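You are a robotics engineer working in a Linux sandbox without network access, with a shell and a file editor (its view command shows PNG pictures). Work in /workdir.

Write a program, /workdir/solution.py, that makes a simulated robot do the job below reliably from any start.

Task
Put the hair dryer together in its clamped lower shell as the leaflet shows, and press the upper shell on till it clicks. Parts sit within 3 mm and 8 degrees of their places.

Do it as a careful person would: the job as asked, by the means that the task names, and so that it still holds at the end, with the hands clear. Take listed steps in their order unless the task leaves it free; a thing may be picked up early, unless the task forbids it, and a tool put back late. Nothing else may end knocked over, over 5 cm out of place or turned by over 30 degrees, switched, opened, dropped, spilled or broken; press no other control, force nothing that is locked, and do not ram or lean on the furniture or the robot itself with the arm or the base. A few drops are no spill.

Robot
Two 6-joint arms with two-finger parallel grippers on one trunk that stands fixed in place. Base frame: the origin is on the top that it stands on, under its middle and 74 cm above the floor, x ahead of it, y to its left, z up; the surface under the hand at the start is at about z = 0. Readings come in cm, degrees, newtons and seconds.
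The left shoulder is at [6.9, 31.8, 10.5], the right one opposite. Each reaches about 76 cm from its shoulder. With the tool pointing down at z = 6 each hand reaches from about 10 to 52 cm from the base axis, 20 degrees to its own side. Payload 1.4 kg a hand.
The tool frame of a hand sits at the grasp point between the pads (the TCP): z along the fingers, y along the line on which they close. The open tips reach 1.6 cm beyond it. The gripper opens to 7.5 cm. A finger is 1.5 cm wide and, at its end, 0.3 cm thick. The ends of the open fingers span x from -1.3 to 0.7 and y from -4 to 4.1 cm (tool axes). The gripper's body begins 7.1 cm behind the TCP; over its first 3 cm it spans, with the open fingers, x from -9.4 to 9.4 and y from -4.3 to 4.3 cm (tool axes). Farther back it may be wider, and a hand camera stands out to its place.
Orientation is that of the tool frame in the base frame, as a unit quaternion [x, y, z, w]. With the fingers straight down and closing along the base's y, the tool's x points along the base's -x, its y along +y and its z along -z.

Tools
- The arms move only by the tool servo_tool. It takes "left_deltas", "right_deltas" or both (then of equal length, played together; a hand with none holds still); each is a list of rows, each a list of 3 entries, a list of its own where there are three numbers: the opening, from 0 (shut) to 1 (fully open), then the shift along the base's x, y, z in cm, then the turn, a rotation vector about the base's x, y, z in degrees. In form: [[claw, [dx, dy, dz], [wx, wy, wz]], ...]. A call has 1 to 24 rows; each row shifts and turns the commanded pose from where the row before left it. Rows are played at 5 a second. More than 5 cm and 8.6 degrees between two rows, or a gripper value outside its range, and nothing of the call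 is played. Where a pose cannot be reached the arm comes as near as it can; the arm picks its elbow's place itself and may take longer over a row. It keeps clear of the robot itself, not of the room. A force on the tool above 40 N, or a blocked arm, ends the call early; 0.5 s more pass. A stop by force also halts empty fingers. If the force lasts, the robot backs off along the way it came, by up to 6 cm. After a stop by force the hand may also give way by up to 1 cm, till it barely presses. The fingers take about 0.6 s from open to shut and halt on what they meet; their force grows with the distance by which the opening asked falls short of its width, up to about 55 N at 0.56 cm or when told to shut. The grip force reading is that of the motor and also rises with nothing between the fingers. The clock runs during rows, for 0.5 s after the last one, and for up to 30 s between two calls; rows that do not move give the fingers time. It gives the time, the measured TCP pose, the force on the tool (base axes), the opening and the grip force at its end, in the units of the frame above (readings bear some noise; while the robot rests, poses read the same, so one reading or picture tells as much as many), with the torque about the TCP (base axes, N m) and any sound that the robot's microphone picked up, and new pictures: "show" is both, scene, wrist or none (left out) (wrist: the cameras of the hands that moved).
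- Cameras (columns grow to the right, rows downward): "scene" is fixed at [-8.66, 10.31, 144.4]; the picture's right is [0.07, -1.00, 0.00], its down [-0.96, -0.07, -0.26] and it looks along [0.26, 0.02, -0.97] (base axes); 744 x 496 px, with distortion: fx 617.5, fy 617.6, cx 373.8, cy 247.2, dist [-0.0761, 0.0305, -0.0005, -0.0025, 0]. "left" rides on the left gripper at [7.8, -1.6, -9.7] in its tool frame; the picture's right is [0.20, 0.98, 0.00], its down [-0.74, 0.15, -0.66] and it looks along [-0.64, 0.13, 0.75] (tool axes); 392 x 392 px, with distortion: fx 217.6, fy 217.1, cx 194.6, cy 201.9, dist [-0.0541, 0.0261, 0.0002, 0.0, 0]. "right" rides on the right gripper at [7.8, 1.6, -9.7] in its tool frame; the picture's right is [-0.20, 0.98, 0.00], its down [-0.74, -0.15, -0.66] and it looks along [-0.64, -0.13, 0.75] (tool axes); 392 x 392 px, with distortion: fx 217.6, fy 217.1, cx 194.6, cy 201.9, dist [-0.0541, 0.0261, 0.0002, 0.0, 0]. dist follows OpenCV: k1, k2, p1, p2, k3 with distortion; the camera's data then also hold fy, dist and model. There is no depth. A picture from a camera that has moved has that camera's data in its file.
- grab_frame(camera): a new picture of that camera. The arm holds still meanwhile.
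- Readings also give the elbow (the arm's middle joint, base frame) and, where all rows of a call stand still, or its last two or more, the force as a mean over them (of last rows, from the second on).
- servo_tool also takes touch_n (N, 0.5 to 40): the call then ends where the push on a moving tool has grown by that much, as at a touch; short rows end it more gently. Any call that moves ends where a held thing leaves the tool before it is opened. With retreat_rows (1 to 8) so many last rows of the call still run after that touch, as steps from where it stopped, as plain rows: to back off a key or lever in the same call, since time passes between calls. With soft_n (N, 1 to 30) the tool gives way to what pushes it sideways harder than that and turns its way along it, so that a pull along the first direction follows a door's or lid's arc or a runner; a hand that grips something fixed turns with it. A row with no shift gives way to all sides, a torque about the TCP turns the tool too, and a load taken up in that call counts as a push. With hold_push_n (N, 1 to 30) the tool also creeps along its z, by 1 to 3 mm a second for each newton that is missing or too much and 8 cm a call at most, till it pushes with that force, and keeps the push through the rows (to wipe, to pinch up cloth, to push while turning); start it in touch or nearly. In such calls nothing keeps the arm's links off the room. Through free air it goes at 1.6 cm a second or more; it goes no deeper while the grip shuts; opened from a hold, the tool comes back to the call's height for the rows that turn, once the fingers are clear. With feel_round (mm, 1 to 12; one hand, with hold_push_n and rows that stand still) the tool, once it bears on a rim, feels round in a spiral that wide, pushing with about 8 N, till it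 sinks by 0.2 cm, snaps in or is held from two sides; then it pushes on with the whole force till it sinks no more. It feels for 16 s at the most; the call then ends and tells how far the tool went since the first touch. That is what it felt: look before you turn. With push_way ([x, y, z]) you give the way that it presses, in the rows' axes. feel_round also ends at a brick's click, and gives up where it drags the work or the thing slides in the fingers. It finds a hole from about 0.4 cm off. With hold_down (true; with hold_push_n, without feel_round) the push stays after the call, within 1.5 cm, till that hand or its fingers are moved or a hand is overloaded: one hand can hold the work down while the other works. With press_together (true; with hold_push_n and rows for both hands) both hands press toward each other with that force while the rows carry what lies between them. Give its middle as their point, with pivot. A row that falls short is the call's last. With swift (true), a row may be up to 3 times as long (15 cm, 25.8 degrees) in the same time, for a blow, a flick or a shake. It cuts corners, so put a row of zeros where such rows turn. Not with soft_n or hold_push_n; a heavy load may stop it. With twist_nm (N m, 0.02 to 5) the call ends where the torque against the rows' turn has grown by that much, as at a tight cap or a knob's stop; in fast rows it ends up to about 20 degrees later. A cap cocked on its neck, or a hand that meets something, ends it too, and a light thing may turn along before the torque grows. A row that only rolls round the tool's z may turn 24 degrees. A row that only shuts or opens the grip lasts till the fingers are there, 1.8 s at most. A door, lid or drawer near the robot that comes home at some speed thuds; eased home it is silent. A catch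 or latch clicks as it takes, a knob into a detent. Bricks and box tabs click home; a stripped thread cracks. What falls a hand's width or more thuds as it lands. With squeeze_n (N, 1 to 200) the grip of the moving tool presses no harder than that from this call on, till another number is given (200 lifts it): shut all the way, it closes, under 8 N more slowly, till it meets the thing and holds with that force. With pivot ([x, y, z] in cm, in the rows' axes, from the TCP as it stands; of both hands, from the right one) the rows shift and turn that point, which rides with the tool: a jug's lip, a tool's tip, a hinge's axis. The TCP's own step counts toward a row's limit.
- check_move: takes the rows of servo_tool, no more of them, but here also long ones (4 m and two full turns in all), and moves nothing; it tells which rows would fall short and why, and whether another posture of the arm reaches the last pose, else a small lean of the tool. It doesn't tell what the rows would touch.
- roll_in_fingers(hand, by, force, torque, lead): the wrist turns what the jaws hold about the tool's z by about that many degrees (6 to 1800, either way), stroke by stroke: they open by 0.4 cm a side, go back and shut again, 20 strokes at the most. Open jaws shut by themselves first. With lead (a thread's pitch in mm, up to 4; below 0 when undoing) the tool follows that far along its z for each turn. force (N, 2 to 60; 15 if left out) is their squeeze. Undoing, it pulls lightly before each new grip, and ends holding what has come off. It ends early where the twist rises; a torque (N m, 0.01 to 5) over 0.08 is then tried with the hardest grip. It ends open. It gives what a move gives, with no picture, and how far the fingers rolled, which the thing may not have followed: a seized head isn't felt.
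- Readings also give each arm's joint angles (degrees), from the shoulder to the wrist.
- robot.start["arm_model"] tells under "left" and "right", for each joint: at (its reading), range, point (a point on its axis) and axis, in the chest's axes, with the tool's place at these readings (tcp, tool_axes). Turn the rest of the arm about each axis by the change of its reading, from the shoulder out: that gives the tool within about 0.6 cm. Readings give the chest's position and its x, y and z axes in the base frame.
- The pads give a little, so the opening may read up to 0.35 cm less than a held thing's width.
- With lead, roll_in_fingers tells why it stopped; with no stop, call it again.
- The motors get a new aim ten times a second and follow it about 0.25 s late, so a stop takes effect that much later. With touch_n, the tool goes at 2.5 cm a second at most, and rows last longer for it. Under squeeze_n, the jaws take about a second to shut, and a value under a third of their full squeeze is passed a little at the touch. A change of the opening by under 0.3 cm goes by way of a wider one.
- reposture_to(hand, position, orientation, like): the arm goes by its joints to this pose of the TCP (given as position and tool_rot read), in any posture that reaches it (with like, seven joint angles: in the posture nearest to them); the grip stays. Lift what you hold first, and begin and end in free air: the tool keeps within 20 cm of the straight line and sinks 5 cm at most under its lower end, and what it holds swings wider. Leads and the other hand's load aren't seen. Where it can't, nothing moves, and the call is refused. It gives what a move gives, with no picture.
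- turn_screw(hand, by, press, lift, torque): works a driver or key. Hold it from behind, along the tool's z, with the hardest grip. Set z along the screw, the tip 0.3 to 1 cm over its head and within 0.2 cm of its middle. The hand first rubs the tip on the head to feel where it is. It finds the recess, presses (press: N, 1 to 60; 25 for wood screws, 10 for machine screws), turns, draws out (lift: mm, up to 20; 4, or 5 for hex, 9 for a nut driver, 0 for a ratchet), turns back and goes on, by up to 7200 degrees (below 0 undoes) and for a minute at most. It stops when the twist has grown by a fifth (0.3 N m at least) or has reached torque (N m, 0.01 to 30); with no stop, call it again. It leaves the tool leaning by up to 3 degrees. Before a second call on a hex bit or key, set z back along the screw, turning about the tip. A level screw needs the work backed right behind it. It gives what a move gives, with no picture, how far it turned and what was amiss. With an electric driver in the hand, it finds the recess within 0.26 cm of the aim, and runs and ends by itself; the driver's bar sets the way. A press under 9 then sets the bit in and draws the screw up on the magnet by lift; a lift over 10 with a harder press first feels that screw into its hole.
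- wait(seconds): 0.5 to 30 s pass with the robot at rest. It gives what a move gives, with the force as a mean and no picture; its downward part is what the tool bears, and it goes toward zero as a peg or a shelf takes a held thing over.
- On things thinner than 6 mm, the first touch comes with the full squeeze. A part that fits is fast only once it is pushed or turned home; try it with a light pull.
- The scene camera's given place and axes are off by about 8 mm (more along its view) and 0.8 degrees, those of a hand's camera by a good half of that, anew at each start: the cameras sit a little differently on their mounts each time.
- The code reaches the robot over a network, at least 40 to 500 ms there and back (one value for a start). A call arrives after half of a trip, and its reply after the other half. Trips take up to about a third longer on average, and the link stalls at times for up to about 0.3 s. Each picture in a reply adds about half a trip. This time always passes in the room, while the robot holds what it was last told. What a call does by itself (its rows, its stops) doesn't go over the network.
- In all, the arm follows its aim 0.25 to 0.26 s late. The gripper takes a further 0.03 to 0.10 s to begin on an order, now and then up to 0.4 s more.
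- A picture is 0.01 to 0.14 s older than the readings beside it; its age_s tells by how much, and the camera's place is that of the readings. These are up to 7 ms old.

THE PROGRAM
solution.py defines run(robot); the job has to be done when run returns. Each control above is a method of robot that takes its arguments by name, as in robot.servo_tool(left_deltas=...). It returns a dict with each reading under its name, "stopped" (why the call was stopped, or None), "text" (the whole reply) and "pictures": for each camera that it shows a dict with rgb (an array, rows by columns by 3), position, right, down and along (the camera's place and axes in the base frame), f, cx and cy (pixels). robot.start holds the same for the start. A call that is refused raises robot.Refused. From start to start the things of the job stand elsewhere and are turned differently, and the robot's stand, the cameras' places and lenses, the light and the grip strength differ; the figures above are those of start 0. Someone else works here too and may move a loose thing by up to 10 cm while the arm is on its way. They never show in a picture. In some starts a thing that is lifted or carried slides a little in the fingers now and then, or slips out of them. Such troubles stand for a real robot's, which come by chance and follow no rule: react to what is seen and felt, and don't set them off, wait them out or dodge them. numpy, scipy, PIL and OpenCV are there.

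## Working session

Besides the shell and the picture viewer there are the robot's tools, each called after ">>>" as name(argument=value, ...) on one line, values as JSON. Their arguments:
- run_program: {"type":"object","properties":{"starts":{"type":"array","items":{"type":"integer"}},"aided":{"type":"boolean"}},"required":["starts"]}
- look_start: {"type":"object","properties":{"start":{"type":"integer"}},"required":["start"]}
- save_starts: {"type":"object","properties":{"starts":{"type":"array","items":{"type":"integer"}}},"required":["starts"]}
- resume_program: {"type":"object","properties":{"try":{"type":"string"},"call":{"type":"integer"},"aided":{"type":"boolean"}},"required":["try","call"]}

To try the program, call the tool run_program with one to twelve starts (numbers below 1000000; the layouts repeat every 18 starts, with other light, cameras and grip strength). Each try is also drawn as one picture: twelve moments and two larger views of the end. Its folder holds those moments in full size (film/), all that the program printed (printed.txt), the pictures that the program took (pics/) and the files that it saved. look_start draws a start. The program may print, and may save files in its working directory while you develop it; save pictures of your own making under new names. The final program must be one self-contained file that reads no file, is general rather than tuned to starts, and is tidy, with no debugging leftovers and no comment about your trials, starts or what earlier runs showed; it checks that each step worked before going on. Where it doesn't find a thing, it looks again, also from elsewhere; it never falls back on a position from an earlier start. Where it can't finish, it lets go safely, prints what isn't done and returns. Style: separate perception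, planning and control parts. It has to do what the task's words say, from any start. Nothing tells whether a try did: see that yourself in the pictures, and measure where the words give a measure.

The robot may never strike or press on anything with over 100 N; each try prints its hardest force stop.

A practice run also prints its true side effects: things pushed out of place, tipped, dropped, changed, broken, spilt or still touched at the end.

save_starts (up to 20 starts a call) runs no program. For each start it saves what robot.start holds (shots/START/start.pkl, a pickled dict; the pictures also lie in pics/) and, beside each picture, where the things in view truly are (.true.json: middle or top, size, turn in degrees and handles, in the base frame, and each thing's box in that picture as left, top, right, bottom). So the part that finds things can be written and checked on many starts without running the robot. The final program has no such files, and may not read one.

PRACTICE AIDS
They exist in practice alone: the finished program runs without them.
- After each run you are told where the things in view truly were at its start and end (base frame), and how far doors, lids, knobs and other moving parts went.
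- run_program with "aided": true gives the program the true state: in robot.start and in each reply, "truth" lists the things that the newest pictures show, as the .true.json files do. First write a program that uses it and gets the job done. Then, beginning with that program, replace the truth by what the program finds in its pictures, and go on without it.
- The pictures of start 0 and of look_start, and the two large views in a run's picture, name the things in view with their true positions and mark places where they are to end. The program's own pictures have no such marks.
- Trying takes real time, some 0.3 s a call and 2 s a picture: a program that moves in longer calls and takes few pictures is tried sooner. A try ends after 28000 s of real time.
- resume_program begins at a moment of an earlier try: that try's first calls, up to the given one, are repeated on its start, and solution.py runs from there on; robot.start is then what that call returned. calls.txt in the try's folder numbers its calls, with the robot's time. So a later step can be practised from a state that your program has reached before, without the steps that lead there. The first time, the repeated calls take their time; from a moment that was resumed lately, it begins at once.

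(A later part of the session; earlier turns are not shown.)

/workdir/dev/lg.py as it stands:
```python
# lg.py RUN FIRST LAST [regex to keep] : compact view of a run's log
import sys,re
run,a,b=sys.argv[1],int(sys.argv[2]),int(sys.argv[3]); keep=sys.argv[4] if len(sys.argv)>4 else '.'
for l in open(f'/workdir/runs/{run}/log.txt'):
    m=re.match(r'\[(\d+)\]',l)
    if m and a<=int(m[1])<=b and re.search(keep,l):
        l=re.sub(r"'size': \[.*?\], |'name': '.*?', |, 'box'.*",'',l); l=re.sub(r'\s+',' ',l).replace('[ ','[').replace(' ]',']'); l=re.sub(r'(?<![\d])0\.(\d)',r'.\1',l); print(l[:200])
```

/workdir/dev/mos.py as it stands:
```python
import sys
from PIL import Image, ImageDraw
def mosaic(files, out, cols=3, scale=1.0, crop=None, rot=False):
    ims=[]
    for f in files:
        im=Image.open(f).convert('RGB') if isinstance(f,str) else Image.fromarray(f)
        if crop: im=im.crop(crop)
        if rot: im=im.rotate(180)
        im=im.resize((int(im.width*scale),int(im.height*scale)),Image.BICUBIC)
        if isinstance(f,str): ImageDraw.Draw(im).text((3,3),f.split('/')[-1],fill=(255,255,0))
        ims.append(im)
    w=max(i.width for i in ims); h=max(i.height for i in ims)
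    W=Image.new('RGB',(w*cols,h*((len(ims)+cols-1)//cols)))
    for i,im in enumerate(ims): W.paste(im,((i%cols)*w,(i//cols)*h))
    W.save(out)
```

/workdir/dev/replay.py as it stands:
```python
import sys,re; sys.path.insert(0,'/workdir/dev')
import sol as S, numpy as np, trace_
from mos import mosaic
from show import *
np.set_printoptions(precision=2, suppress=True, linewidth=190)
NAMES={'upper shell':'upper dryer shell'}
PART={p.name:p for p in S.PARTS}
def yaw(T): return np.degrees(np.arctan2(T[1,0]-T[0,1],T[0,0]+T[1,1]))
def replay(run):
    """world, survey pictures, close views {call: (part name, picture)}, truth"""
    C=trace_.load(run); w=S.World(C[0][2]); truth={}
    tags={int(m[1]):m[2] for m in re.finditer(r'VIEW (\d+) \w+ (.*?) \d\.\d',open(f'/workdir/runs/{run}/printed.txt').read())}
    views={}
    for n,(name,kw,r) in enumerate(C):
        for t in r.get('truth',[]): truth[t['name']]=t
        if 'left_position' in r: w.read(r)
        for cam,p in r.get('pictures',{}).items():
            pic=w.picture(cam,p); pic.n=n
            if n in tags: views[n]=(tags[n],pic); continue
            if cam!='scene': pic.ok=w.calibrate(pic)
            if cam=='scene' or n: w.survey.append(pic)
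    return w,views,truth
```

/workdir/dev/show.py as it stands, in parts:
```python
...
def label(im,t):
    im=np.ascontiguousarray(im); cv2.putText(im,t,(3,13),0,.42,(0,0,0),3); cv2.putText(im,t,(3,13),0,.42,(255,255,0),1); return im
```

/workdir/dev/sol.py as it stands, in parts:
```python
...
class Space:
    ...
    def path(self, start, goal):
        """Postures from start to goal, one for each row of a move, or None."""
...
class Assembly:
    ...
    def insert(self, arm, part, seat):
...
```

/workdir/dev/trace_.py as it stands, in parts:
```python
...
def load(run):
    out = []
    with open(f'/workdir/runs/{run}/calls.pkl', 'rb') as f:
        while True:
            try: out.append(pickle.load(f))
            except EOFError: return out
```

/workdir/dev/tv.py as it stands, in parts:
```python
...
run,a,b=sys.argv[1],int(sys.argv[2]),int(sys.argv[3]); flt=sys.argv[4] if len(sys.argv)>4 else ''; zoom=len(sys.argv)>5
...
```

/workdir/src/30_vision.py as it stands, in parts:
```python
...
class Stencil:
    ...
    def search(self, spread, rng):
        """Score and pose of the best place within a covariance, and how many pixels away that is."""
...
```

>>> run_program(starts=[0,2,4,7,10,14], aided=true)

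```text
start 0: the program ran to its end; ended at 1368 s after 724 calls; force stops 0; side effects: none; picture: runs/013_start0/film.png
truly, at the start (base frame, cm): nozzle grille middle [31.5, 39.0, 3.0], turned -90.0 degrees; lint filter middle [32.5, 44.0, 4.1], turned -90.0 degrees; intake grille middle [32.5, 49.0, 4.1], turned -90.0 degrees; heater coil middle [17.3, 35.2, 2.6], turned 167.0 degrees; fan motor middle [27.3, 25.6, 4.2], turned 53.0 degrees; cool-air button middle [21.3, -23.7, 1.6], turned -49.0 degrees; heat switch middle [18.8, 17.1, 1.6], turned 27.0 degrees; speed switch middle [24.0, 9.9, 1.6], turned 33.0 degrees; capacitor middle [48.2, 7.5, 1.1], turned -162.0 degrees; cord sleeve middle [23.3, -31.4, 1.2], turned 174.0 degrees; upper dryer shell middle [55.4, -22.1, 2.2], turned 62.0 degrees; clean sled middle [30.0, 91.0, 1.6], turned -90.0 degrees; taped drive lid middle [42.1, 87.0, 2.5], turned -90.0 degrees
truly, at the end (base frame, cm): cool-air button middle [34.9, 19.4, 5.5], turned -90.0 degrees; heat switch middle [32.6, 19.4, 5.5], turned 89.0 degrees; speed switch middle [30.3, 19.4, 5.5], turned 90.0 degrees; cord sleeve middle [24.2, 19.4, 5.2], turned -89.0 degrees; upper dryer shell middle [34.1, 23.1, 7.2], turned -90.0 degrees; leaflet middle [61.8, 17.8, 13.3], turned -91.0 degrees
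fan motor: the fan motor did not go in
fan motor: the fan motor did not go in
   [669] STOPPED stopped in row 1 (right hand): the held thing left the tool; the commanded pose is now the measured one
upper shell: stopped in row 1 (right hand): the held thing left the tool; the commanded pose is now the measured one
   [670] STOPPED stopped in row 1 (right hand): the held thing left the tool; the commanded pose is now the measured one
   [707] heard: snap
The hair dryer is assembled and its upper shell has clicked home.
calls 724 cpu 153 s robot time 1367.7 MB 275

start 2: the program ran to its end; ended at 1123 s after 579 calls; force stops 0; side effects: none; picture: runs/013_start2/film.png
truly, at the start (base frame, cm): nozzle grille middle [26.5, 34.0, 3.0], turned -90.0 degrees; lint filter middle [27.5, 39.0, 4.1], turned -90.0 degrees; intake grille middle [27.5, 44.0, 4.1], turned -90.0 degrees; heater coil middle [34.1, 50.8, 2.8], turned 93.0 degrees; fan motor middle [15.1, 17.9, 3.6], turned 154.0 degrees; cool-air button middle [29.4, 2.5, 1.6], turned 125.0 degrees; heat switch middle [37.5, 1.3, 1.6], turned -99.0 degrees; speed switch middle [7.7, -2.1, 1.6], turned -122.0 degrees; capacitor middle [24.9, -26.1, 1.4], turned 141.0 degrees; cord sleeve middle [11.9, -12.8, 1.2], turned 119.0 degrees; upper dryer shell middle [45.9, -28.6, 2.2], turned 92.0 degrees; leaflet middle [54.0, 15.3, 13.3], turned -96.0 degrees
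truly, at the end (base frame, cm): nozzle grille middle [35.5, 26.3, 5.1], turned -90.0 degrees; cool-air button middle [29.9, 14.4, 5.5], turned -90.0 degrees; heat switch middle [27.6, 14.4, 5.5], turned -90.0 degrees; cord sleeve middle [19.2, 14.3, 5.2], turned -89.0 degrees; upper dryer shell middle [29.1, 18.1, 7.2], turned -90.0 degrees; leaflet middle [54.0, 15.3, 13.3], turned -96.0 degrees
   [575] heard: snap
The hair dryer is assembled and its upper shell has clicked home.
calls 579 cpu 122 s robot time 1123.1 MB 254

start 4: the program ran to its end; ended at 1361 s after 688 calls; force stops 0; side effects: none; picture: runs/013_start4/film.png
truly, at the start (base frame, cm): nozzle grille middle [31.5, 39.0, 3.0], turned -90.0 degrees; lint filter middle [32.5, 44.0, 4.1], turned -90.0 degrees; intake grille middle [32.5, 49.0, 4.1], turned -90.0 degrees; heater coil middle [44.3, 62.3, 2.6], turned -125.0 degrees; fan motor middle [23.9, 55.7, 3.6], turned -176.0 degrees; cool-air button middle [8.2, 8.2, 1.6], turned 179.0 degrees; heat switch middle [19.1, 1.1, 1.6], turned 45.0 degrees; speed switch middle [55.8, -15.6, 1.6], turned -6.0 degrees; capacitor middle [40.7, 2.9, 1.1], turned -29.0 degrees; cord sleeve middle [32.7, -32.7, 1.2], turned -83.0 degrees; upper dryer shell middle [40.1, -15.5, 2.2], turned -90.0 degrees; clean sled middle [30.0, 91.0, 1.6], turned -90.0 degrees; taped drive lid middle [42.1, 87.0, 2.5], turned -90.0 degrees
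truly, at the end (base frame, cm): lint filter middle [40.5, 16.4, 5.1], turned -90.0 degrees; intake grille middle [40.5, 15.1, 5.1], turned -91.0 degrees; heater coil middle [40.5, 27.7, 5.3], turned -90.0 degrees; fan motor middle [40.5, 20.2, 5.1], turned -90.0 degrees; cool-air button middle [34.9, 19.4, 5.5], turned -90.0 degrees; heat switch middle [32.6, 19.4, 5.5], turned 90.0 degrees; speed switch middle [30.3, 19.4, 5.5], turned 89.0 degrees; capacitor middle [27.8, 19.4, 5.0], turned -91.0 degrees; cord sleeve middle [24.3, 19.9, 5.7], turned -90.0 degrees; upper dryer shell middle [40.1, -15.5, 2.2], turned -90.0 degrees; leaflet middle [60.7, 18.9, 13.3], turned -93.0 degrees
fan motor: the fan motor does not sit right
cord sleeve: the cord sleeve does not sit right
cord sleeve: the cord sleeve was not found
cord sleeve: the cord sleeve was not found
cord sleeve: the cord sleeve was not found
Not done: the cord sleeve could not be fitted. Parts that are not in their places: cord sleeve, upper shell.
calls 688 cpu 231 s robot time 1361.0 MB 317

start 7: the program ran to its end; ended at 775 s after 514 calls; force stops 0; side effects: none; picture: runs/013_start7/film.png
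truly, at the start (base frame, cm): nozzle grille middle [26.5, 34.0, 3.0], turned -90.0 degrees; lint filter middle [27.5, 39.0, 4.1], turned -90.0 degrees; heater coil middle [23.6, 23.6, 3.2], turned 8.0 degrees; fan motor middle [26.1, 55.4, 3.6], turned -74.0 degrees; cool-air button middle [17.2, 1.5, 1.6], turned 151.0 degrees; heat switch middle [26.2, -37.7, 1.6], turned -163.0 degrees; speed switch middle [19.7, -11.7, 1.6], turned 179.0 degrees; capacitor middle [43.3, -34.8, 1.4], turned -82.0 degrees; cord sleeve middle [35.3, 2.0, 1.2], turned -66.0 degrees; upper dryer shell middle [48.7, -19.4, 2.2], turned -95.0 degrees; leaflet middle [56.0, 15.7, 13.3], turned -88.0 degrees
truly, at the end (base frame, cm): intake grille middle [35.5, 10.0, 5.2], turned -90.0 degrees; cool-air button middle [29.9, 14.4, 5.5], turned -90.0 degrees; heat switch middle [27.6, 14.4, 5.5], turned -90.0 degrees; speed switch middle [25.3, 14.4, 5.5], turned -90.0 degrees; cord sleeve middle [19.2, 14.4, 5.2], turned -91.0 degrees; upper dryer shell middle [29.2, 18.1, 7.2], turned -90.0 degrees; leaflet middle [56.0, 15.7, 13.3], turned -88.0 degrees
   [510] heard: snap
The hair dryer is assembled and its upper shell has clicked home.
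calls 514 cpu 115 s robot time 775.4 MB 243

start 10: the program ran to its end; ended at 1062 s after 600 calls; force stops 0; side effects: none; picture: runs/013_start10/film.png
truly, at the start (base frame, cm): nozzle grille middle [26.5, 44.0, 3.0], turned -90.0 degrees; lint filter middle [27.5, 49.0, 4.1], turned -90.0 degrees; intake grille middle [27.5, 54.0, 4.1], turned -90.0 degrees; heater coil middle [12.1, 46.7, 2.6], turned -170.0 degrees; fan motor middle [30.1, 64.2, 3.6], turned -117.0 degrees; cool-air button middle [20.2, 15.9, 1.6], turned 132.0 degrees; heat switch middle [24.3, 4.3, 1.6], turned 63.0 degrees; speed switch middle [40.7, 8.8, 1.6], turned 62.0 degrees; capacitor middle [31.9, -23.8, 1.4], turned -20.0 degrees; cord sleeve middle [16.8, -20.2, 1.2], turned 153.0 degrees; upper dryer shell middle [54.6, -13.0, 2.1], turned 99.0 degrees; leaflet middle [57.5, 23.4, 13.3], turned -91.0 degrees
truly, at the end (base frame, cm): nozzle grille middle [35.5, 36.3, 5.1], turned -90.0 degrees; cool-air button middle [29.9, 24.4, 5.5], turned 90.0 degrees; heat switch middle [27.6, 24.4, 5.5], turned 90.0 degrees; speed switch middle [25.3, 24.4, 5.5], turned 90.0 degrees; cord sleeve middle [19.3, 24.4, 5.2], turned -90.0 degrees; upper dryer shell middle [29.1, 28.1, 7.2], turned -90.0 degrees; leaflet middle [57.5, 23.4, 13.3], turned -91.0 degrees
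   [580] heard: snap
The hair dryer is assembled and its upper shell has clicked home.
calls 600 cpu 127 s robot time 1061.9 MB 272

start 14: the program ran to its end; ended at 182 s after 63 calls; force stops 0; side effects: none; picture: runs/013_start14/film.png
truly, at the start (base frame, cm): nozzle grille middle [31.5, 39.0, 3.0], turned -90.0 degrees; lint filter middle [32.5, 44.0, 4.1], turned -90.0 degrees; intake grille middle [32.5, 49.0, 4.1], turned -90.0 degrees; heater coil middle [31.4, 33.6, 3.1], turned -63.0 degrees; fan motor middle [46.8, 62.0, 3.6], turned -112.0 degrees; cool-air button middle [36.7, 1.8, 1.6], turned -44.0 degrees; heat switch middle [22.5, -26.0, 1.6], turned -40.0 degrees; speed switch middle [47.5, -1.0, 1.6], turned -2.0 degrees; capacitor middle [38.7, 10.0, 1.1], turned 148.0 degrees; cord sleeve middle [42.2, -36.5, 1.2], turned 63.0 degrees; upper dryer shell middle [52.6, -19.5, 2.2], turned 79.0 degrees; clean sled middle [30.0, 91.0, 1.6], turned -90.0 degrees; taped drive lid middle [42.1, 87.0, 2.5], turned -90.0 degrees
truly, at the end (base frame, cm): lint filter middle [32.5, 44.0, 4.1], turned -90.0 degrees; intake grille middle [32.5, 49.0, 4.1], turned -90.0 degrees; heater coil middle [40.4, 26.6, 6.4], turned -5.0 degrees; fan motor middle [46.8, 62.0, 3.6], turned -112.0 degrees; cool-air button middle [36.7, 1.8, 1.6], turned -44.0 degrees; heat switch middle [22.5, -26.0, 1.6], turned -40.0 degrees; speed switch middle [47.5, -1.0, 1.6], turned -2.0 degrees; capacitor middle [38.7, 10.0, 1.1], turned 148.0 degrees; cord sleeve middle [42.2, -36.5, 1.2], turned 63.0 degrees; upper dryer shell middle [52.6, -19.5, 2.2], turned 79.0 degrees; leaflet middle [60.8, 25.6, 13.3], turned -91.0 degrees
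   [33] STOPPED stopped in row 15 (left hand): the held thing left the tool; the commanded pose is now the measured one
heater coil: stopped in row 15 (left hand): the held thing left the tool; the commanded pose is now the measured one
heater coil: no grip takes the heater coil to its place
heater coil: no grip takes the heater coil to its place
heater coil: no grip takes the heater coil to its place
Not done: the heater coil could not be fitted. Parts that are not in their places: heater coil, fan motor, nozzle grille, lint filter, intake grille, cool-air button, heat switch, speed switch, capacitor, cord sleeve, upper shell.
calls 63 cpu 66 s robot time 182.2 MB 213
```

```bash
cd /workdir; python dev/lg.py 013_start14 19 45 'heater|opening|SETBACK|RECOVER' | head -24; echo; python dev/lg.py 013_start0 600 712 'upper|opening|SETBACK|RECOVER|push|PRESS' | head -60
```

```text
[20] recognise heater coil [20] q.86 at [31.82 33.26 3.05] y26 err [.42 -.34 -.05] y-1 (t11) 2s 
[22] track 22 heater coil q.95 c.58 e.56 n647 d[-.19 .06 .21 -1.24 -.07 -.94] at [31.64 33.5 2.98] y29 err [.24 -.1 -.12] y2 (t11) 
[22] recognise heater coil [20, 22] q.97 at [31.64 33.5 2.98] y29 err [.24 -.1 -.12] y2 (t11) 2s 
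[22] ROUTE heater coil left lean10 w5.4 to [41. 28.] .1 
[22] PICK left heater coil t None 
[25] track 25 heater coil q.84 c.61 e.41 n555 d[.13 0. .05 .28 -.33 .03] at [31.68 33.52 3.06] y29 err [.28 -.08 -.04] y2 (t11) 
[28] track 28 heater coil q.87 c.63 e.43 n606 d[.03 0. .01 .18 -.21 .02] at [31.7 33.53 3.07] y29 err [.3 -.07 -.03] y2 (t11) 
[30] opening left .00 -> 5.42 grip 32.4 
[32] track 32 heater coil q.88 c.71 e.39 n611 d[.09 -.04 .03 .25 -.83 .42] at [31.69 33.42 5.86] y30 err [.39 -.08 -.04] y3 (t11) loc [.01 -.08 -.03 .11 -.8 -.31] 
[32] ROUTE heater coil left lean9 w5.4 to [41. 27.] .0 
[32] INSERT left heater coil t None 
[33] SETBACK stopped in row 15 (left hand): the held thing left the tool; the commanded pose is now the measured one 
[33] RECOVER t 94.2 
[35] FIND heater coil t 96.7 
[37] recognise heater coil [37] q.84 at [41.55 26.68 3.62] y-56 err [1.15 .08 -2.78] y39 (t55) 2s 
[39] track 39 heater coil q.78 c.57 e.39 n158 d[-.01 -.08 -.03 -.15 -.08 -.2] at [41.23 28. 3.31] y-25 err [.83 1.4 -3.09] y70 (t55) 
[39] recognise heater coil [37, 39] q.76 at [41.23 28. 3.31] y-25 err [.83 1.4 -3.09] y70 (t55) 3s 
[41] track 37 heater coil q.68 c.90 e.19 n366 d[0. -.02 -.02 -.07 .04 .06] at [41.14 27.8 3.49] y-2 err [.74 1.2 -2.91] y-87 (t55) 
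[41] recognise heater coil [37, 39, 41] q.69 at [41.14 27.8 3.49] y-2 err [.74 1.2 -2.91] y-87 (t55) 2s 
[41] IN PLACE? heater coil False [.3 .37 -1.66] [1.73 2.23] truth {'centre': [40.4, 26.6, 6.4], 'yaw': -5.0, 'tilt': 55, 'foot_top_z': [1.9, 11.0]} 
[41] ROUTE heater coil NONE 
[41] RECOVER t None 
[43] FIND heater coil t 120.5 

[600] push .6 .0 [-.02 .02 -.36 .08 -.18 .25] F [.5 .1 4.1] o 2.1 
[601] push .6 .0 [-.01 .02 -.35 .08 -.18 .14] F [.5 .1 4.5] o 2.1 
[603] opening right 3.40 -> 3.39 grip .0 
[616] opening left .00 -> 2.09 grip 31.3 
[634] push .8 .0 [-.02 -.05 1.01 -.05 -.2 .02] F [1.1 .5 5.] o 2.09 
[635] push .8 .0 [-.02 -.06 .99 -.05 -.2 .02] F [1.3 .2 8.9] o 2.09 
[636] push .6 .5 [-.02 -.01 .99 -.24 -.22 .19] F [-.3 .1 6.3] o 2.09 
[637] push .6 .7 [-.05 0. .99 -.26 -.53 .34] F [-1.5 .2 5.4] o 2.09 
[638] push .6 .9 [.05 -.03 .19 -.16 -.32 .33] F [-2.6 1.7 -1.] o 2.09 
[639] push .8 .0 [.15 -.04 .12 -.26 -.44 .27] F [0. -.3 7.9] o 2.09 
[641] opening left 2.70 -> 2.68 grip .1 
[649] FIND upper shell t None 
[652] recognise upper shell [652] q.98 at [56.54 -22.27 1.94] y152 err [1.14 -.17 -.26] y-0 (t1) 1s 
[654] track 654 upper shell q.86 c.72 e.70 n330 d[-.21 -.04 -.24 -.51 .38 -.08] at [56.37 -22.14 1.78] y152 err [.97 -.04 -.42] y-0 (t1) 
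[654] recognise upper shell [652, 654] q.94 at [56.37 -22.14 1.78] y152 err [.97 -.04 -.42] y-0 (t1) 3s 
[654] ROUTE upper shell right lean10 w6.0 to [18. -10.] > left lean0 w3.6 to [41. 19.] 6.6 
[654] PICK right upper shell t None 
[657] track 657 upper shell q.80 c.72 e.60 n364 d[-.36 -.03 -.11 -.18 .45 -.09] at [56.1 -22.17 1.75] y152 err [.7 -.07 -.45] y-0 (t1) 
[659] track 659 upper shell q.80 c.69 e.62 n353 d[-.03 -.03 -0. -.03 .07 .01] at [56.09 -22.19 1.76] y152 err [.69 -.09 -.44] y-0 (t1) 
[663] opening right .00 -> 5.74 grip 31.0 
[665] track 665 upper shell q.73 c.70 e.52 n313 d[-.02 -.07 .01 -.15 .26 .03] at [55.62 -22.26 4.05] y152 err [.62 -.16 -.45] y-0 (t3) loc [.12 -.02 .06 -.16 .35 .01] 
[665] ROUTE upper shell right lean10 w6.0 to [18. -10.] > left lean0 w3.6 to [41. 19.] 2.4 
[665] PUT_DOWN right upper shell t None 
[667] track 667 upper shell q.80 c.69 e.63 n318 d[.02 .02 -0. .05 -.05 -.15] at [25.08 -10.06 5.71] y-150 err [.48 .14 .21] y-0 (t0) loc [.12 -.03 .06 -.07 .33 .14] 
[669] SETBACK stopped in row 1 (right hand): the held thing left the tool; the commanded pose is now the measured one 
[669] RECOVER t 1269.0 
[671] FIND upper shell t 1271.7 
[674] recognise upper shell [674] q1.04 at [24.99 -10.84 2.15] y-149 err [.19 -.64 -.05] y-0 (t1) 1s 
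[676] track 674 upper shell q1.05 c.95 e.77 n306 d[-.13 -.12 .07 .62 .43 .05] at [25.16 -10.61 2.23] y-149 err [.36 -.41 .03] y-0 (t1) 
[676] recognise upper shell [674, 676] q1.03 at [25.16 -10.61 2.23] y-149 err [.36 -.41 .03] y-0 (t1) 2s 
[676] ROUTE upper shell left lean0 w3.6 to [41. 19.] .1 
[676] PICK left upper shell t None 
[682] track 682 upper shell q.98 c.95 e.69 n370 d[-.07 .03 .29 .07 -.08 .15] at [25.1 -10.52 2.3] y-149 err [.3 -.32 .1] y-0 (t1) 
[684] track 684 upper shell q1.01 c.94 e.73 n366 d[-.03 .01 .08 .01 .18 -.04] at [25.09 -10.5 2.3] y-149 err [.29 -.3 .1] y-0 (t1) 
[687] opening left .00 -> 3.55 grip 31.7 
[689] track 689 upper shell q.90 c.92 e.59 n326 d[-.01 -.03 .06 -.21 .21 -.25] at [24.95 -10.13 4.26] y-150 err [.25 -.23 .26] y-1 (t3) loc [.02 .05 -.02 -.07 -.18 .24] 
[689] ROUTE upper shell left lean0 w3.6 to [41. 19.] .0 
[689] INSERT left upper shell t None 
[692] track 692 upper shell q.90 c.87 e.63 n316 d[-0. 0. -0. .05 .01 -.01] at [35.01 22.97 11.06] y-1 err [.91 -.03 -.04] y-1 (t1) loc [.02 .06 -.02 -.12 -.16 .25] 
[699] track 699 upper shell q.93 c.87 e.67 n322 d[-0. 0. -0. -0. .01 -0.] at [34.98 23.08 9.97] y-1 err [.88 -.02 -.03] y-1 (t0) loc [.02 .06 -.02 -.12 -.16 .25] 
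[704] push .8 .0 [-.01 .01 1.5 .17 -.01 .02] F [.3 .4 -.6] o 3.55 
[705] push .8 .0 [.01 -.06 .76 .17 .02 -.02] F [-2.4 .2 .1] o 3.55 
[706] push .8 .0 [.04 -.03 .11 .18 .04 .15] F [1.6 -1.8 1.] o 3.55 
[707] push .8 .0 [.06 -.02 -.11 .16 -.17 .15] F [1.9 -1.1 4.9] o 3.55 
[709] opening left 4.10 -> 4.16 grip .1 
[711] track 711 upper shell q.97 c.91 e.70 n352 d[-.03 -.01 .04 -.14 .21 -.1] at [35.03 23.07 7.18] y-0 err [.93 -.03 -.02] y-0 (t0) 
[711] IN PLACE? upper shell True [.05 .02 -.02] [.06 .1] truth {'centre': [34.1, 23.1, 7.2], 'yaw': -90.0, 'tilt': 0, 'foot_top_z': [5.2, 9.1]} 
[711] PRESS t None 
```

```bash
cd /workdir && python dev/lg.py 013_start4 500 600 'sleeve|opening|SETBACK|RECOVER|push' | head -50
```

```text
[500] opening left 2.30 -> 2.32 grip .0 
[502] FIND cord sleeve t None 
[505] recognise cord sleeve [505] q1.14 at [31.49 -32.68 1.19] y7 err [-1.21 .02 -.01] y0 (t0) 1s 
[507] track 507 cord sleeve q1.10 c.95 e.85 n57 d[-.5 .07 -.03 .16 .95 -.48] at [31.23 -32.72 1.2] y7 err [-1.47 -.02 -0.] y-0 (t0) 
[507] recognise cord sleeve [505, 507] q1.10 at [31.23 -32.72 1.2] y7 err [-1.47 -.02 -0.] y-0 (t0) 1s 
[507] ROUTE cord sleeve right lean0 w2.2 to [20. -5.] > left lean0 w2.2 to [24. 20.] 2.2 
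[507] PICK right cord sleeve t None 
[510] track 510 cord sleeve q1.12 c.94 e.91 n82 d[.14 -.13 .02 -.04 -.32 -.15] at [31.25 -32.89 1.19] y7 err [-1.45 -.19 -.01] y-0 (t0) 
[512] track 512 cord sleeve q1.13 c.95 e.91 n91 d[.01 -.01 -.03 .09 -.07 .02] at [31.26 -32.9 1.18] y7 err [-1.44 -.2 -.02] y-0 (t0) 
[515] opening right .00 -> 2.09 grip 31.9 
[517] track 517 cord sleeve q1.09 c.95 e.85 n82 d[.08 -.03 -.03 -.08 -.62 .32] at [31.21 -32.9 4.03] y7 err [-1.09 -.2 .03] y-0 (t1) loc [-.05 -.03 -.02 .15 -.49 -.3] 
[517] ROUTE cord sleeve right lean1 w2.2 to [20. -5.] > left lean0 w2.2 to [24. 20.] 2.2 
[517] PUT_DOWN right cord sleeve t None 
[520] track 520 cord sleeve q1.10 c.95 e.86 n81 d[.02 0. -.03 .15 -.15 .09] at [19.92 -5.11 5.01] y30 err [-1.08 .09 .01] y-0 (t0) loc [-.06 -.04 .02 .1 -.69 -.39] 
[529] push .6 .0 [.04 .06 .55 .13 -.13 -.14] F [.1 -.3 .5] o 2.09 
[530] push .6 .0 [.06 .1 .05 .07 -.05 0.] F [-.6 -1.3 2.1] o 2.09 
[531] push .6 .0 [.03 .14 -.01 .19 -.13 -.11] F [-.9 -.9 5.9] o 2.09 
[533] opening right 3.40 -> 3.39 grip .1 
[535] track 535 cord sleeve q1.08 c.95 e.82 n84 d[-.02 .12 -.02 .47 -.2 .17] at [20.07 -4.71 1.25] y30 err [-1.13 .29 .05] y0 (t0) 
[535] ROUTE cord sleeve left lean0 w2.2 to [24. 20.] .2 
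[536] PICK left cord sleeve t 911.3 
[541] track 541 cord sleeve q1.05 c.94 e.79 n78 d[.16 -.13 -.04 -.31 -.1 -.08] at [20.13 -4.79 1.2] y30 err [-1.07 .21 -0.] y-0 (t0) 
[543] track 543 cord sleeve q1.05 c.95 e.78 n83 d[0. .04 -.06 -.07 .04 -.08] at [20.14 -4.78 1.17] y30 err [-1.06 .22 -.03] y-0 (t0) 
[547] opening left .00 -> 2.08 grip 31.1 
[549] track 549 cord sleeve q1.01 c.93 e.73 n72 d[.08 .1 .03 .17 .13 -.16] at [19.94 -4.21 3.47] y30 err [-.96 .39 .07] y-0 (t2) loc [-.16 .04 -.29 -.21 .05 .14] 
[549] ROUTE cord sleeve left lean0 w2.2 to [24. 20.] .2 
[549] INSERT left cord sleeve t None 
[551] track 551 cord sleeve q.97 c.96 e.66 n70 d[0. .01 -0. .01 .1 .06] at [23.4 19.93 8.89] y-0 err [-.7 .23 -.31] y-0 (t1) loc [-.16 .05 -.29 -.22 .15 .09] 
[558] track 558 cord sleeve q.81 c.96 e.46 n70 d[-0. 0. 0. .01 .16 .04] at [23.21 19.53 7.24] y-0 err [-.79 .23 -.36] y-0 (t1) loc [-.17 .05 -.29 -.22 .3 .05] 
[566] push .8 .0 [0. -.04 .88 -.07 .07 -.1] F [-.1 -.5 4.9] o 2.08 
[567] push .8 .0 [0. -.04 .85 -.07 .07 -.1] F [.7 -.7 9.9] o 2.08 
[568] push .6 .5 [-.09 -.08 .89 -.86 -.24 .35] F [1.2 1. 7.] o 2.08 
[569] push .6 .7 [-.06 .01 .87 -.72 -.58 .81] F [-.5 2.1 7.4] o 2.08 
[570] push .6 .9 [.07 .33 .27 .29 -.5 .55] F [-2.4 .7 .7] o 2.08 
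[571] push .8 .0 [.09 .33 .22 .3 -.61 .59] F [1. .3 7.7] o 2.08 
[573] opening left 2.70 -> 2.71 grip .1 
[575] track 575 cord sleeve q.72 c.91 e.39 n77 d[.01 .1 .05 -.1 .42 -1.] at [23.37 20.1 5.5] y-1 err [-.93 .2 -.2] y-1 (t13) 
[575] IN PLACE? cord sleeve False [.12 .47 .33] [.59 .53] truth {'centre': [24.3, 19.9, 5.7], 'yaw': -90.0, 'tilt': 13, 'foot_top_z': [4.0, 7.4]} 
[575] SETBACK the cord sleeve does not sit right 
[575] RECOVER t None 
[577] FIND cord sleeve t 980.6 
[579] recognise cord sleeve [579] q1.01 at [25.4 20.4 1.89] y-7 err [1.1 .5 -3.81] y-7 (t13) 1s 
[581] track 579 cord sleeve q.90 c.94 e.58 n69 d[.01 .27 .21 -4.8 1.06 -.78] at [23.27 20.05 5.83] y-0 err [-1.03 .15 .13] y-0 (t13) 
[581] recognise cord sleeve [579, 581] q.90 at [23.27 20.05 5.83] y-0 err [-1.03 .15 .13] y-0 (t13) 4s 
[584] track 579 cord sleeve q.90 c.94 e.59 n69 d[.01 .32 .25 -4.84 .88 -.51] at [23.27 20.04 5.83] y-0 err [-1.03 .14 .13] y-0 (t13) 
[584] recognise cord sleeve [579, 581, 584] q.90 at [23.27 20.04 5.83] y-0 err [-1.03 .14 .13] y-0 (t13) 5s 
[586] track 579 cord sleeve q.89 c.94 e.57 n69 d[.01 .34 .26 -4.75 .87 -.47] at [23.27 20.04 5.83] y-0 err [-1.03 .14 .13] y-0 (t13) 
[586] recognise cord sleeve [579, 581, 584, 586] q.91 at [23.27 20.04 5.83] y-0 err [-1.03 .14 .13] y-0 (t13) 7s 
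[588] recognise cord sleeve [588] q.00 3s 
[590] recognise cord sleeve [590] q.00 3s 
```

```bash
cd /workdir && cat > dev/ins.py <<'EOF'
# ins.py RUNPREFIX: insertion statistics
import sys,re,glob,collections,numpy as np
np.set_printoptions(precision=2,suppress=True,linewidth=200)
D=collections.defaultdict(list)
for f in sorted(sum((glob.glob(f'/workdir/runs/{p}*/log.txt') for p in sys.argv[1:]),[])):
    s=re.search(r'start(\d+)',f)[1]; cur=None
    for l in open(f):
        if m:=re.search(r'INSERT (\w+) (.*) t ',l): cur=dict(s=s+m[1][0].upper(),w=0,block=None,last=None,end='?'); D[m[2]].append(cur)
        elif re.search('PICK|PUT_DOWN|PRESS|FIND',l): cur=None
        elif cur and (m:=re.search(r'push (\S+) (\S+) \[(.*?)\]',l)):
            v=np.array(m[3].split(),float)
            if float(m[2])>0:
                cur['w']+=1
                if cur['block'] is None: cur['block']=cur['last']
            cur['last']=v
        elif cur and 'IN PLACE' in l: cur['end']=re.search(r'(True|False) \[.*?\]',l)[0]
        elif cur and 'SETBACK' in l: cur['end']+=' '+l.split('SETBACK')[1].strip()[-22:]
for k,v in D.items():
    ok=[c for c in v if not c['w'] and c['end'].startswith('True')]
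    print(k,len(v),'clean',len(ok),'end',np.mean([c['last'][:3] for c in ok],0) if ok else '','sd',np.std([c['last'][:3] for c in ok],0) if ok else '')
    for c in v:
        if c not in ok if False else (c['w'] or not c['end'].startswith('True')): print('    ',c['s'],'w',c['w'],'block',None if c['block'] is None else c['block'][[0,1,2,5]],'end',None if c['last'] is None else c['last'][[0,1,2,5]],re.sub(r'\s+',' ',c['end']))
EOF
python dev/ins.py 013; rm -f tmp/a.png; python dev/tv.py 013_start4 540 590 sleeve z
```

```text
heater coil  6 clean 1 end [-0.01  0.01 -0.09] sd [0. 0. 0.]
     0L w 2 block [-0.04 -0.03  0.54 -0.06] end [-0.01 -0.09  0.03  0.84] True [-0.02 0.04 0.1 ]
     10L w 3 block [ 0.03  0.04  1.07 -0.05] end [ 0.02 -0.03 -0.15 -0.19] True [ 0.02 -0.06 -0.07]
     14L w 0 block None end None ? s now the measured one
     4L w 3 block [ 0.06 -0.03  1.24 -0.14] end [0.02 0.07 0.08 1.3 ] True [0.01 0.08 0.19]
     7L w 1 block [ 0.08 -0.07  1.17  0.02] end [ 0.05 -0.01 -0.13  0.42] True [ 0.04 0.02 -0.03]
fan motor  7 clean 4 end [-0.05 -0.01  0.08] sd [0.04 0.04 0.03]
     0L w 9 block [-0.12 -0.01  0.93 -0.09] end [-0.2   0.    0.86  0.14] ? an motor did not go in
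     0L w 9 block [-0.15  0.    0.85  0.13] end [-0.21  0.03  0.83  0.21] ? an motor did not go in
     4L w 2 block [-0.08 -0.02  1.55  0.12] end [-0.11 -0.1   0.09  0.06] False [-0.11 -0.16 0.24] tor does not sit right
nozzle grille  5 clean 5 end [ 0.01 -0.   -0.1 ] sd [0.04 0.03 0.05]
lint filter  5 clean 5 end [ 0.04 -0.02 -0.01] sd [0.02 0.02 0.06]
intake grille  5 clean 5 end [-0.03  0.02 -0.01] sd [0.02 0.03 0.06]
cool-air button  5 clean 4 end [ 0.06 -0.02  0.03] sd [0.03 0.03 0.05]
     0L w 1 block [ 0.15 -0.05  0.25 -0.05] end [ 0.13 -0.09  0.11 -0.01] True [-0. -0.05 0.03]
heat switch  5 clean 5 end [ 0.02 -0.03 -0.02] sd [0.07 0.04 0.12]
speed switch  5 clean 5 end [ 0.03 -0.01 -0.06] sd [0.05 0.01 0.09]
capacitor  5 clean 4 end [ 0.07 -0.03 -0.11] sd [0.09 0.04 0.07]
     7L w 1 block [ 0.02 -0.15  0.27 -0.05] end [ 0.06 -0.05 -0.25 -0.08] True [ 0.04 -0.04 -0.19]
cord sleeve  5 clean 0 end  sd 
     0L w 3 block [-0.02 -0.06  0.99  0.02] end [ 0.15 -0.04  0.12  0.27] True [ 0.01 -0.05 -0.07]
     10L w 1 block [ 0.04 -0.05  1.11 -0.15] end [ 0.15 -0.01 -0.09 -0.31] True [ 0.04 -0.04 -0.09]
     2L w 3 block [ 0.03  0.01  0.95 -0.09] end [ 0.27  0.18  0.23 -0.02] True [ 0.08 0.14 -0.02]
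     4L w 3 block [ 0.   -0.04  0.85 -0.1 ] end [0.09 0.33 0.22 0.59] False [0.12 0.47 0.33] eve does not sit right
     7L w 3 block [-0.05  0.    1.08  0.04] end [ 0.09 -0.08  0.05 -0.03] True [ 0.02 -0.1 -0.1 ]
upper shell  4 clean 4 end [ 0.02 -0.    0.01] sd [0.02 0.02 0.08]
```

View /workdir/tmp/a.png

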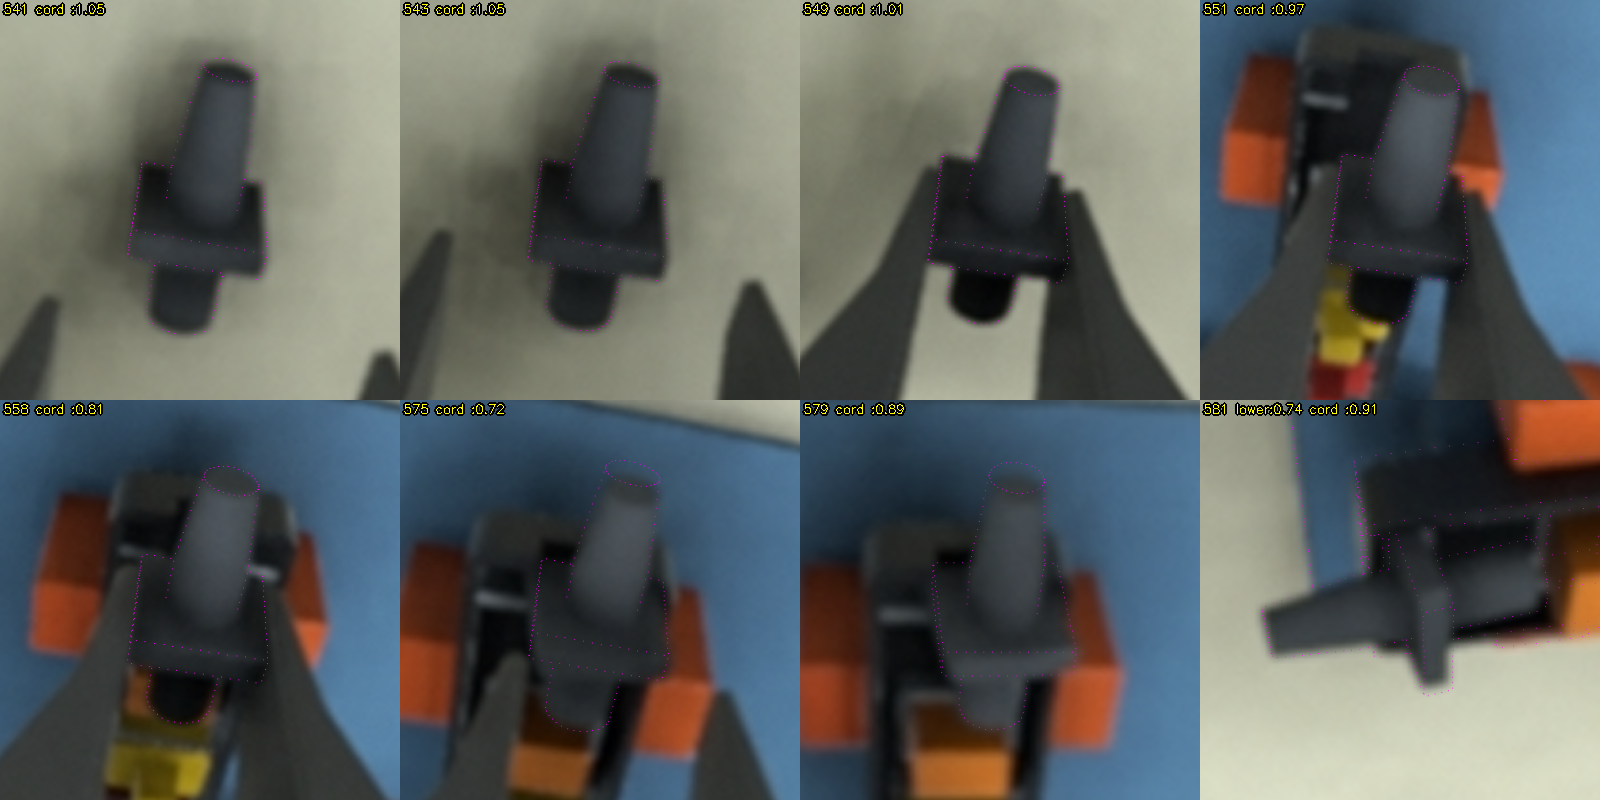

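```bash
cd /workdir && python dev/lg.py 013_start0 60 260 'track.*fan|opening|SETBACK|INSERT|push .8|push 0.8|ROUTE fan|PLACE' | cut -c1-175 | head -64
```

```text
[71] opening left 6.60 -> 6.64 grip .1 
[86] opening left .00 -> 5.36 grip 31.6 
[88] INSERT left heater coil t None 
[112] push .8 .0 [-.03 -.01 .6 -.03 -.09 -.02] F [4.2 -.2 4.4] o 5.35 
[113] push .8 .0 [-.04 -.03 .54 -.11 -.16 -.06] F [2.2 -.5 5.8] o 5.35 
[116] push .8 .0 [-.01 -.09 .03 -.8 -.45 .84] F [0. .4 4.5] o 5.35 
[118] opening left 5.90 -> 5.86 grip .1 
[120] IN PLACE? heater coil True [-.02 .04 .1] [.11 .99] truth {'centre': [40.5, 27.6, 5.3], 'yaw': -91.0, 'tilt': 4, 'foot_top_z': [2.5, 8.1]} 
[124] track 124 fan motor q1.19 c.75 e.87 n158 d[-.01 .04 .04 -.76 -1.12 .36] at [28.35 25.66 4.24] y142 err [1.05 .06 .04] y-1 (t0) 
[124] ROUTE fan motor left lean10 w4.0 to [42. 19.] 1.7 
[127] track 127 fan motor q1.31 c.83 e.96 n97 d[.04 .12 .02 1.53 1.89 .11] at [28.3 25.77 4.24] y142 err [1. .17 .04] y-1 (t0) 
[132] track 132 fan motor q1.36 c.89 e.96 n199 d[-0. 0. .03 .56 .93 -.02] at [28.29 25.77 4.26] y142 err [.99 .17 .06] y-1 (t0) 
[135] opening left .00 -> 3.96 grip 32.5 
[137] track 137 fan motor q1.29 c.89 e.87 n167 d[-.04 -.03 .04 -.6 .07 .19] at [27.97 25.58 7.02] y143 err [.97 .08 .12] y-0 (t1) loc [.09 .04 -.18 -.24 .47 -.48] 
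[137] ROUTE fan motor left lean11 w4.0 to [42. 19.] .7 
[137] INSERT left fan motor t None 
[140] track 140 fan motor q1.16 c.84 e.74 n182 d[.01 .01 -.01 0. .02 .12] at [41.49 20.12 8.27] y1 err [.99 .12 .17] y1 (t54) loc [.08 .04 -.17 -.28 .49 -.59] 
[144] track 144 fan motor q1.17 c.84 e.75 n183 d[0. 0. -0. -.01 .03 .04] at [41.5 20.13 6.95] y-0 err [1. .13 .05] y1 (t55) loc [.08 .04 -.17 -.29 .52 -.63] 
[158] push .8 .0 [-.12 -.01 .93 .04 .14 -.09] F [0. -.2 2.4] o 3.96 
[168] track 168 fan motor q1.18 c.85 e.75 n185 d[-0. 0. -0. -0. -.01 .02] at [41.45 20.23 7.49] y-0 err [.95 .13 .09] y1 (t55) loc [.08 .04 -.17 -.3 .51 -.65] 
[182] push .8 .0 [-.11 .03 .9 .15 .22 -.02] F [1.1 .4 4.7] o 3.96 
[194] track 194 fan motor q1.21 c.85 e.79 n186 d[-0. 0. -0. -.01 -.03 .01] at [41.38 20.18 7.52] y-0 err [.98 .08 .12] y1 (t55) loc [.09 .05 -.16 -.3 .47 -.66] 
[202] push .8 .0 [.01 -.05 1.45 .01 -.26 .04] F [2.9 -.9 5.4] o 3.96 
[203] push .8 .0 [.01 -.05 1.42 .01 -.36 .05] F [3.3 -1.1 6.3] o 3.96 
[205] push .8 .0 [-.16 -0. .87 -.12 -.01 .53] F [2.1 -.7 5.5] o 3.96 
[208] SETBACK the fan motor did not go in 
[210] ROUTE fan motor left lean10 w4.0 to [42. 19.] .7 
[210] INSERT left fan motor t 473.5 
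[212] track 212 fan motor q1.14 c.82 e.73 n186 d[-.01 0. .01 .02 .1 -0.] at [41.53 20.11 8.44] y0 err [.93 .11 .14] y1 (t55) loc [.08 .05 -.17 -.32 .58 -.65] 
[217] track 217 fan motor q1.17 c.84 e.75 n188 d[0. 0. -0. 0. -.03 0.] at [41.49 20.13 7.38] y0 err [.99 .13 .08] y1 (t55) loc [.08 .05 -.17 -.33 .55 -.66] 
[220] push .8 .0 [-.14 0. .95 .09 .28 .05] F [2.4 -1.8 2.9] o 3.96 
[221] push .8 .0 [-.15 0. .85 -.03 -.02 .13] F [2.9 -1.2 6.9] o 3.96 
[232] track 232 fan motor q1.15 c.85 e.73 n188 d[-0. 0. 0. 0. -.02 0.] at [41.53 20.25 7.39] y-0 err [.93 .15 .09] y1 (t55) loc [.09 .05 -.17 -.34 .53 -.66] 
[236] push .8 .0 [.02 -0. 1.49 .04 -.22 .07] F [2. -.6 6.2] o 3.96 
[238] push .8 .0 [-.15 .01 .89 -.31 .23 .05] F [1.4 -.4 6.] o 3.96 
[246] track 246 fan motor q1.17 c.84 e.75 n188 d[-0. 0. -.01 0. -.07 0.] at [41.46 20.2 7.34] y0 err [.96 .1 .14] y1 (t55) loc [.09 .05 -.17 -.35 .46 -.66] 
[249] push .8 .0 [-.12 .06 .91 .14 .44 .04] F [2.5 -.5 3.5] o 3.96 
[250] push .8 .0 [-.13 .05 .84 .04 .23 .03] F [2.4 .2 7.4] o 3.96 
[254] SETBACK the fan motor did not go in 
[256] ROUTE fan motor left lean10 w4.0 to [42. 20.] .7 
[256] INSERT left fan motor t 567.3 
[258] track 258 fan motor q1.18 c.82 e.78 n188 d[-0. 0. 0. .01 -.03 0.] at [41.45 20.14 8.3] y0 err [.95 .14 .1] y1 (t55) loc [.1 .05 -.17 -.36 .44 -.66] 
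```

```bash
cd /workdir && python dev/lg.py 013_start0 255 280 'track.*fan|opening|SETBACK|INSERT|push|line_up|ROUTE fan|PLACE' | cut -c1-175 | tail -14; rm -f tmp/a.png; python dev/tv.py 013_start0 140 170 fan; python - <<'EOF'
import cv2
im=cv2.imread('/workdir/tmp/a.png'); print(im.shape)
EOF
```

```text
[258] track 258 fan motor q1.18 c.82 e.78 n188 d[-0. 0. 0. .01 -.03 0.] at [41.45 20.14 8.3] y0 err [.95 .14 .1] y1 (t55) loc [.1 .05 -.17 -.36 .44 -.66] 
[260] line_up [.08 -.02 2.81 -.32 -.07 .16] F [-.5 1. .6] o 3.96 
[261] line_up [.01 -.04 2.48 -.22 .04 .11] F [.5 0. .8] o 3.96 
[262] line_up [.08 -.04 2.37 -.33 .02 .17] F [-.4 -1.1 .8] o 3.96 
[263] track 263 fan motor q1.18 c.83 e.77 n188 d[0. 0. -0. .01 -.02 -0.] at [41.59 20.1 7.52] y0 err [.99 .1 .12] y1 (t55) loc [.1 .05 -.17 -.36 .41 -.65] 
[264] line_up [.07 -.01 2.38 -.19 -.02 .21] F [.6 -.4 .1] o 3.96 
[265] line_up [.04 -.01 2.05 -.17 -.02 .01] F [1.1 -.9 .5] o 3.96 
[266] line_up [.01 .01 1.71 -.17 .09 -.01] F [.9 -.3 -.1] o 3.96 
[267] push .8 .0 [-.07 .03 .91 -.08 .2 .01] F [1. .2 .7] o 3.96 
[268] push .8 .0 [-.02 .03 .17 -0. .08 .03] F [.1 1.1 1.3] o 3.96 
[269] push .8 .0 [-.04 .01 .1 -0. .09 .04] F [2.2 -.2 6.8] o 3.96 
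[271] opening left 4.50 -> 4.49 grip .1 
[273] track 273 fan motor q1.25 c.94 e.76 n148 d[.06 -.04 .04 -.16 .15 .09] at [41.52 20.1 5.3] y0 err [1.02 0. .2] y0 (t53) 
[273] IN PLACE? fan motor True [0. -.02 .17] [.17 .18] truth {'centre': [40.5, 20.1, 5.1], 'yaw': -90.0, 'tilt': 53, 'foot_top_z': [.1, 10.2]} 
(480, 1440, 3)
```

View /workdir/tmp/a.png

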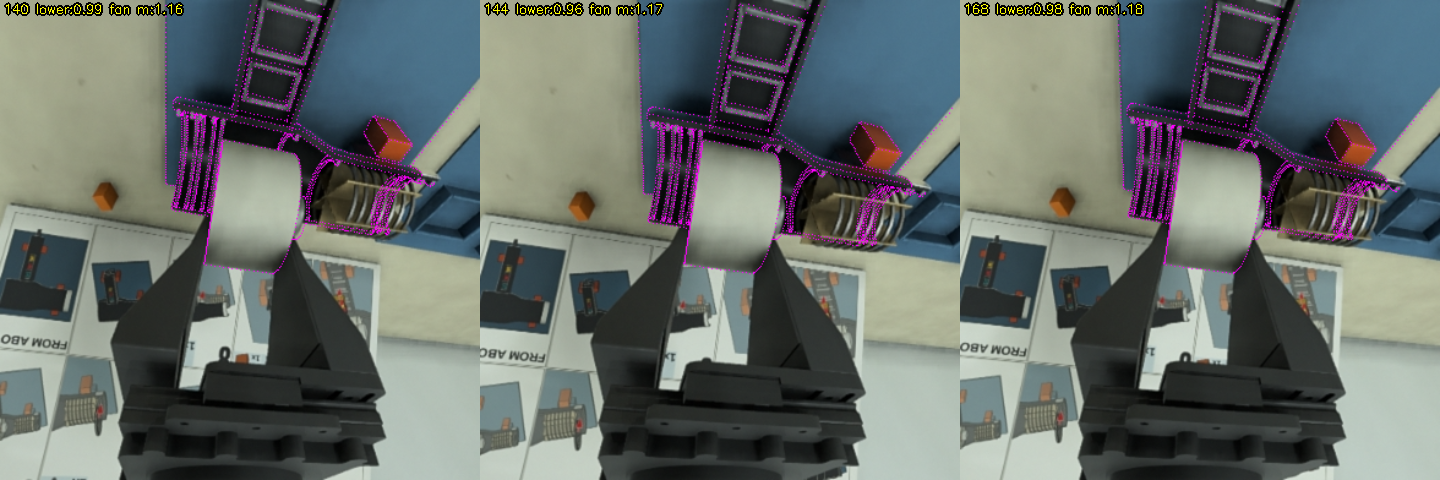

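```bash
cd /workdir && python - <<'EOF'
import sys; sys.path.insert(0,'dev')
from replay import *
for run,ns in (('013_start14',(31,33,34,35)),('013_start0',(664,666,668,669,670))):
    C=trace_.load(run)
    for n in ns:
        name,kw,r=C[n]; h='left' if 'left_deltas' in kw else 'right'
        print(run,n,name,len(kw.get(h+'_deltas',[])),r.get('t'),r.get(h+'_position'),r.get(h+'_opening'),r.get(h+'_grasp_force'),r.get('heard'),(r.get('stopped') or '')[:20])
C=trace_.load('013_start14'); ims=[label(cv2.resize(next(iter(C[n][2]['pictures'].values()))['rgb'],(520,520),interpolation=cv2.INTER_CUBIC),str(n)) for n in (32,37,39)]
mosaic(ims,'tmp/a.png',cols=3)
EOF
```

```text
013_start14 31 servo_tool 8 89.3 [30.89, 33.59, 7.8] 5.42 32.8 None 
013_start14 33 servo_tool 15 94.2 [40.01, 27.63, 11.78] 2.04 0.1 None stopped in row 15 (l
013_start14 34 servo_tool 3 95.5 [40.09, 27.72, 11.78] 0.0 43.8 None 
013_start14 35 servo_tool 3 96.7 [33.01, -29.7, 36.46] 4.98 0.0 None 
013_start0 664 servo_tool 8 1256.9 [47.5, -22.69, 4.66] 5.74 30.9 None 
013_start0 666 servo_tool 24 1263.9 [21.28, -16.88, 5.39] 5.74 30.8 None 
013_start0 668 servo_tool 4 1267.0 [21.35, -16.8, 3.64] 4.42 20.4 None 
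013_start0 669 servo_tool 1 1269.0 [21.52, -16.86, 4.72] 0.0 42.0 None stopped in row 1 (ri
013_start0 670 servo_tool 3 1270.1 [33.64, 30.48, 35.99] 7.47 0.1 None stopped in row 1 (ri
```

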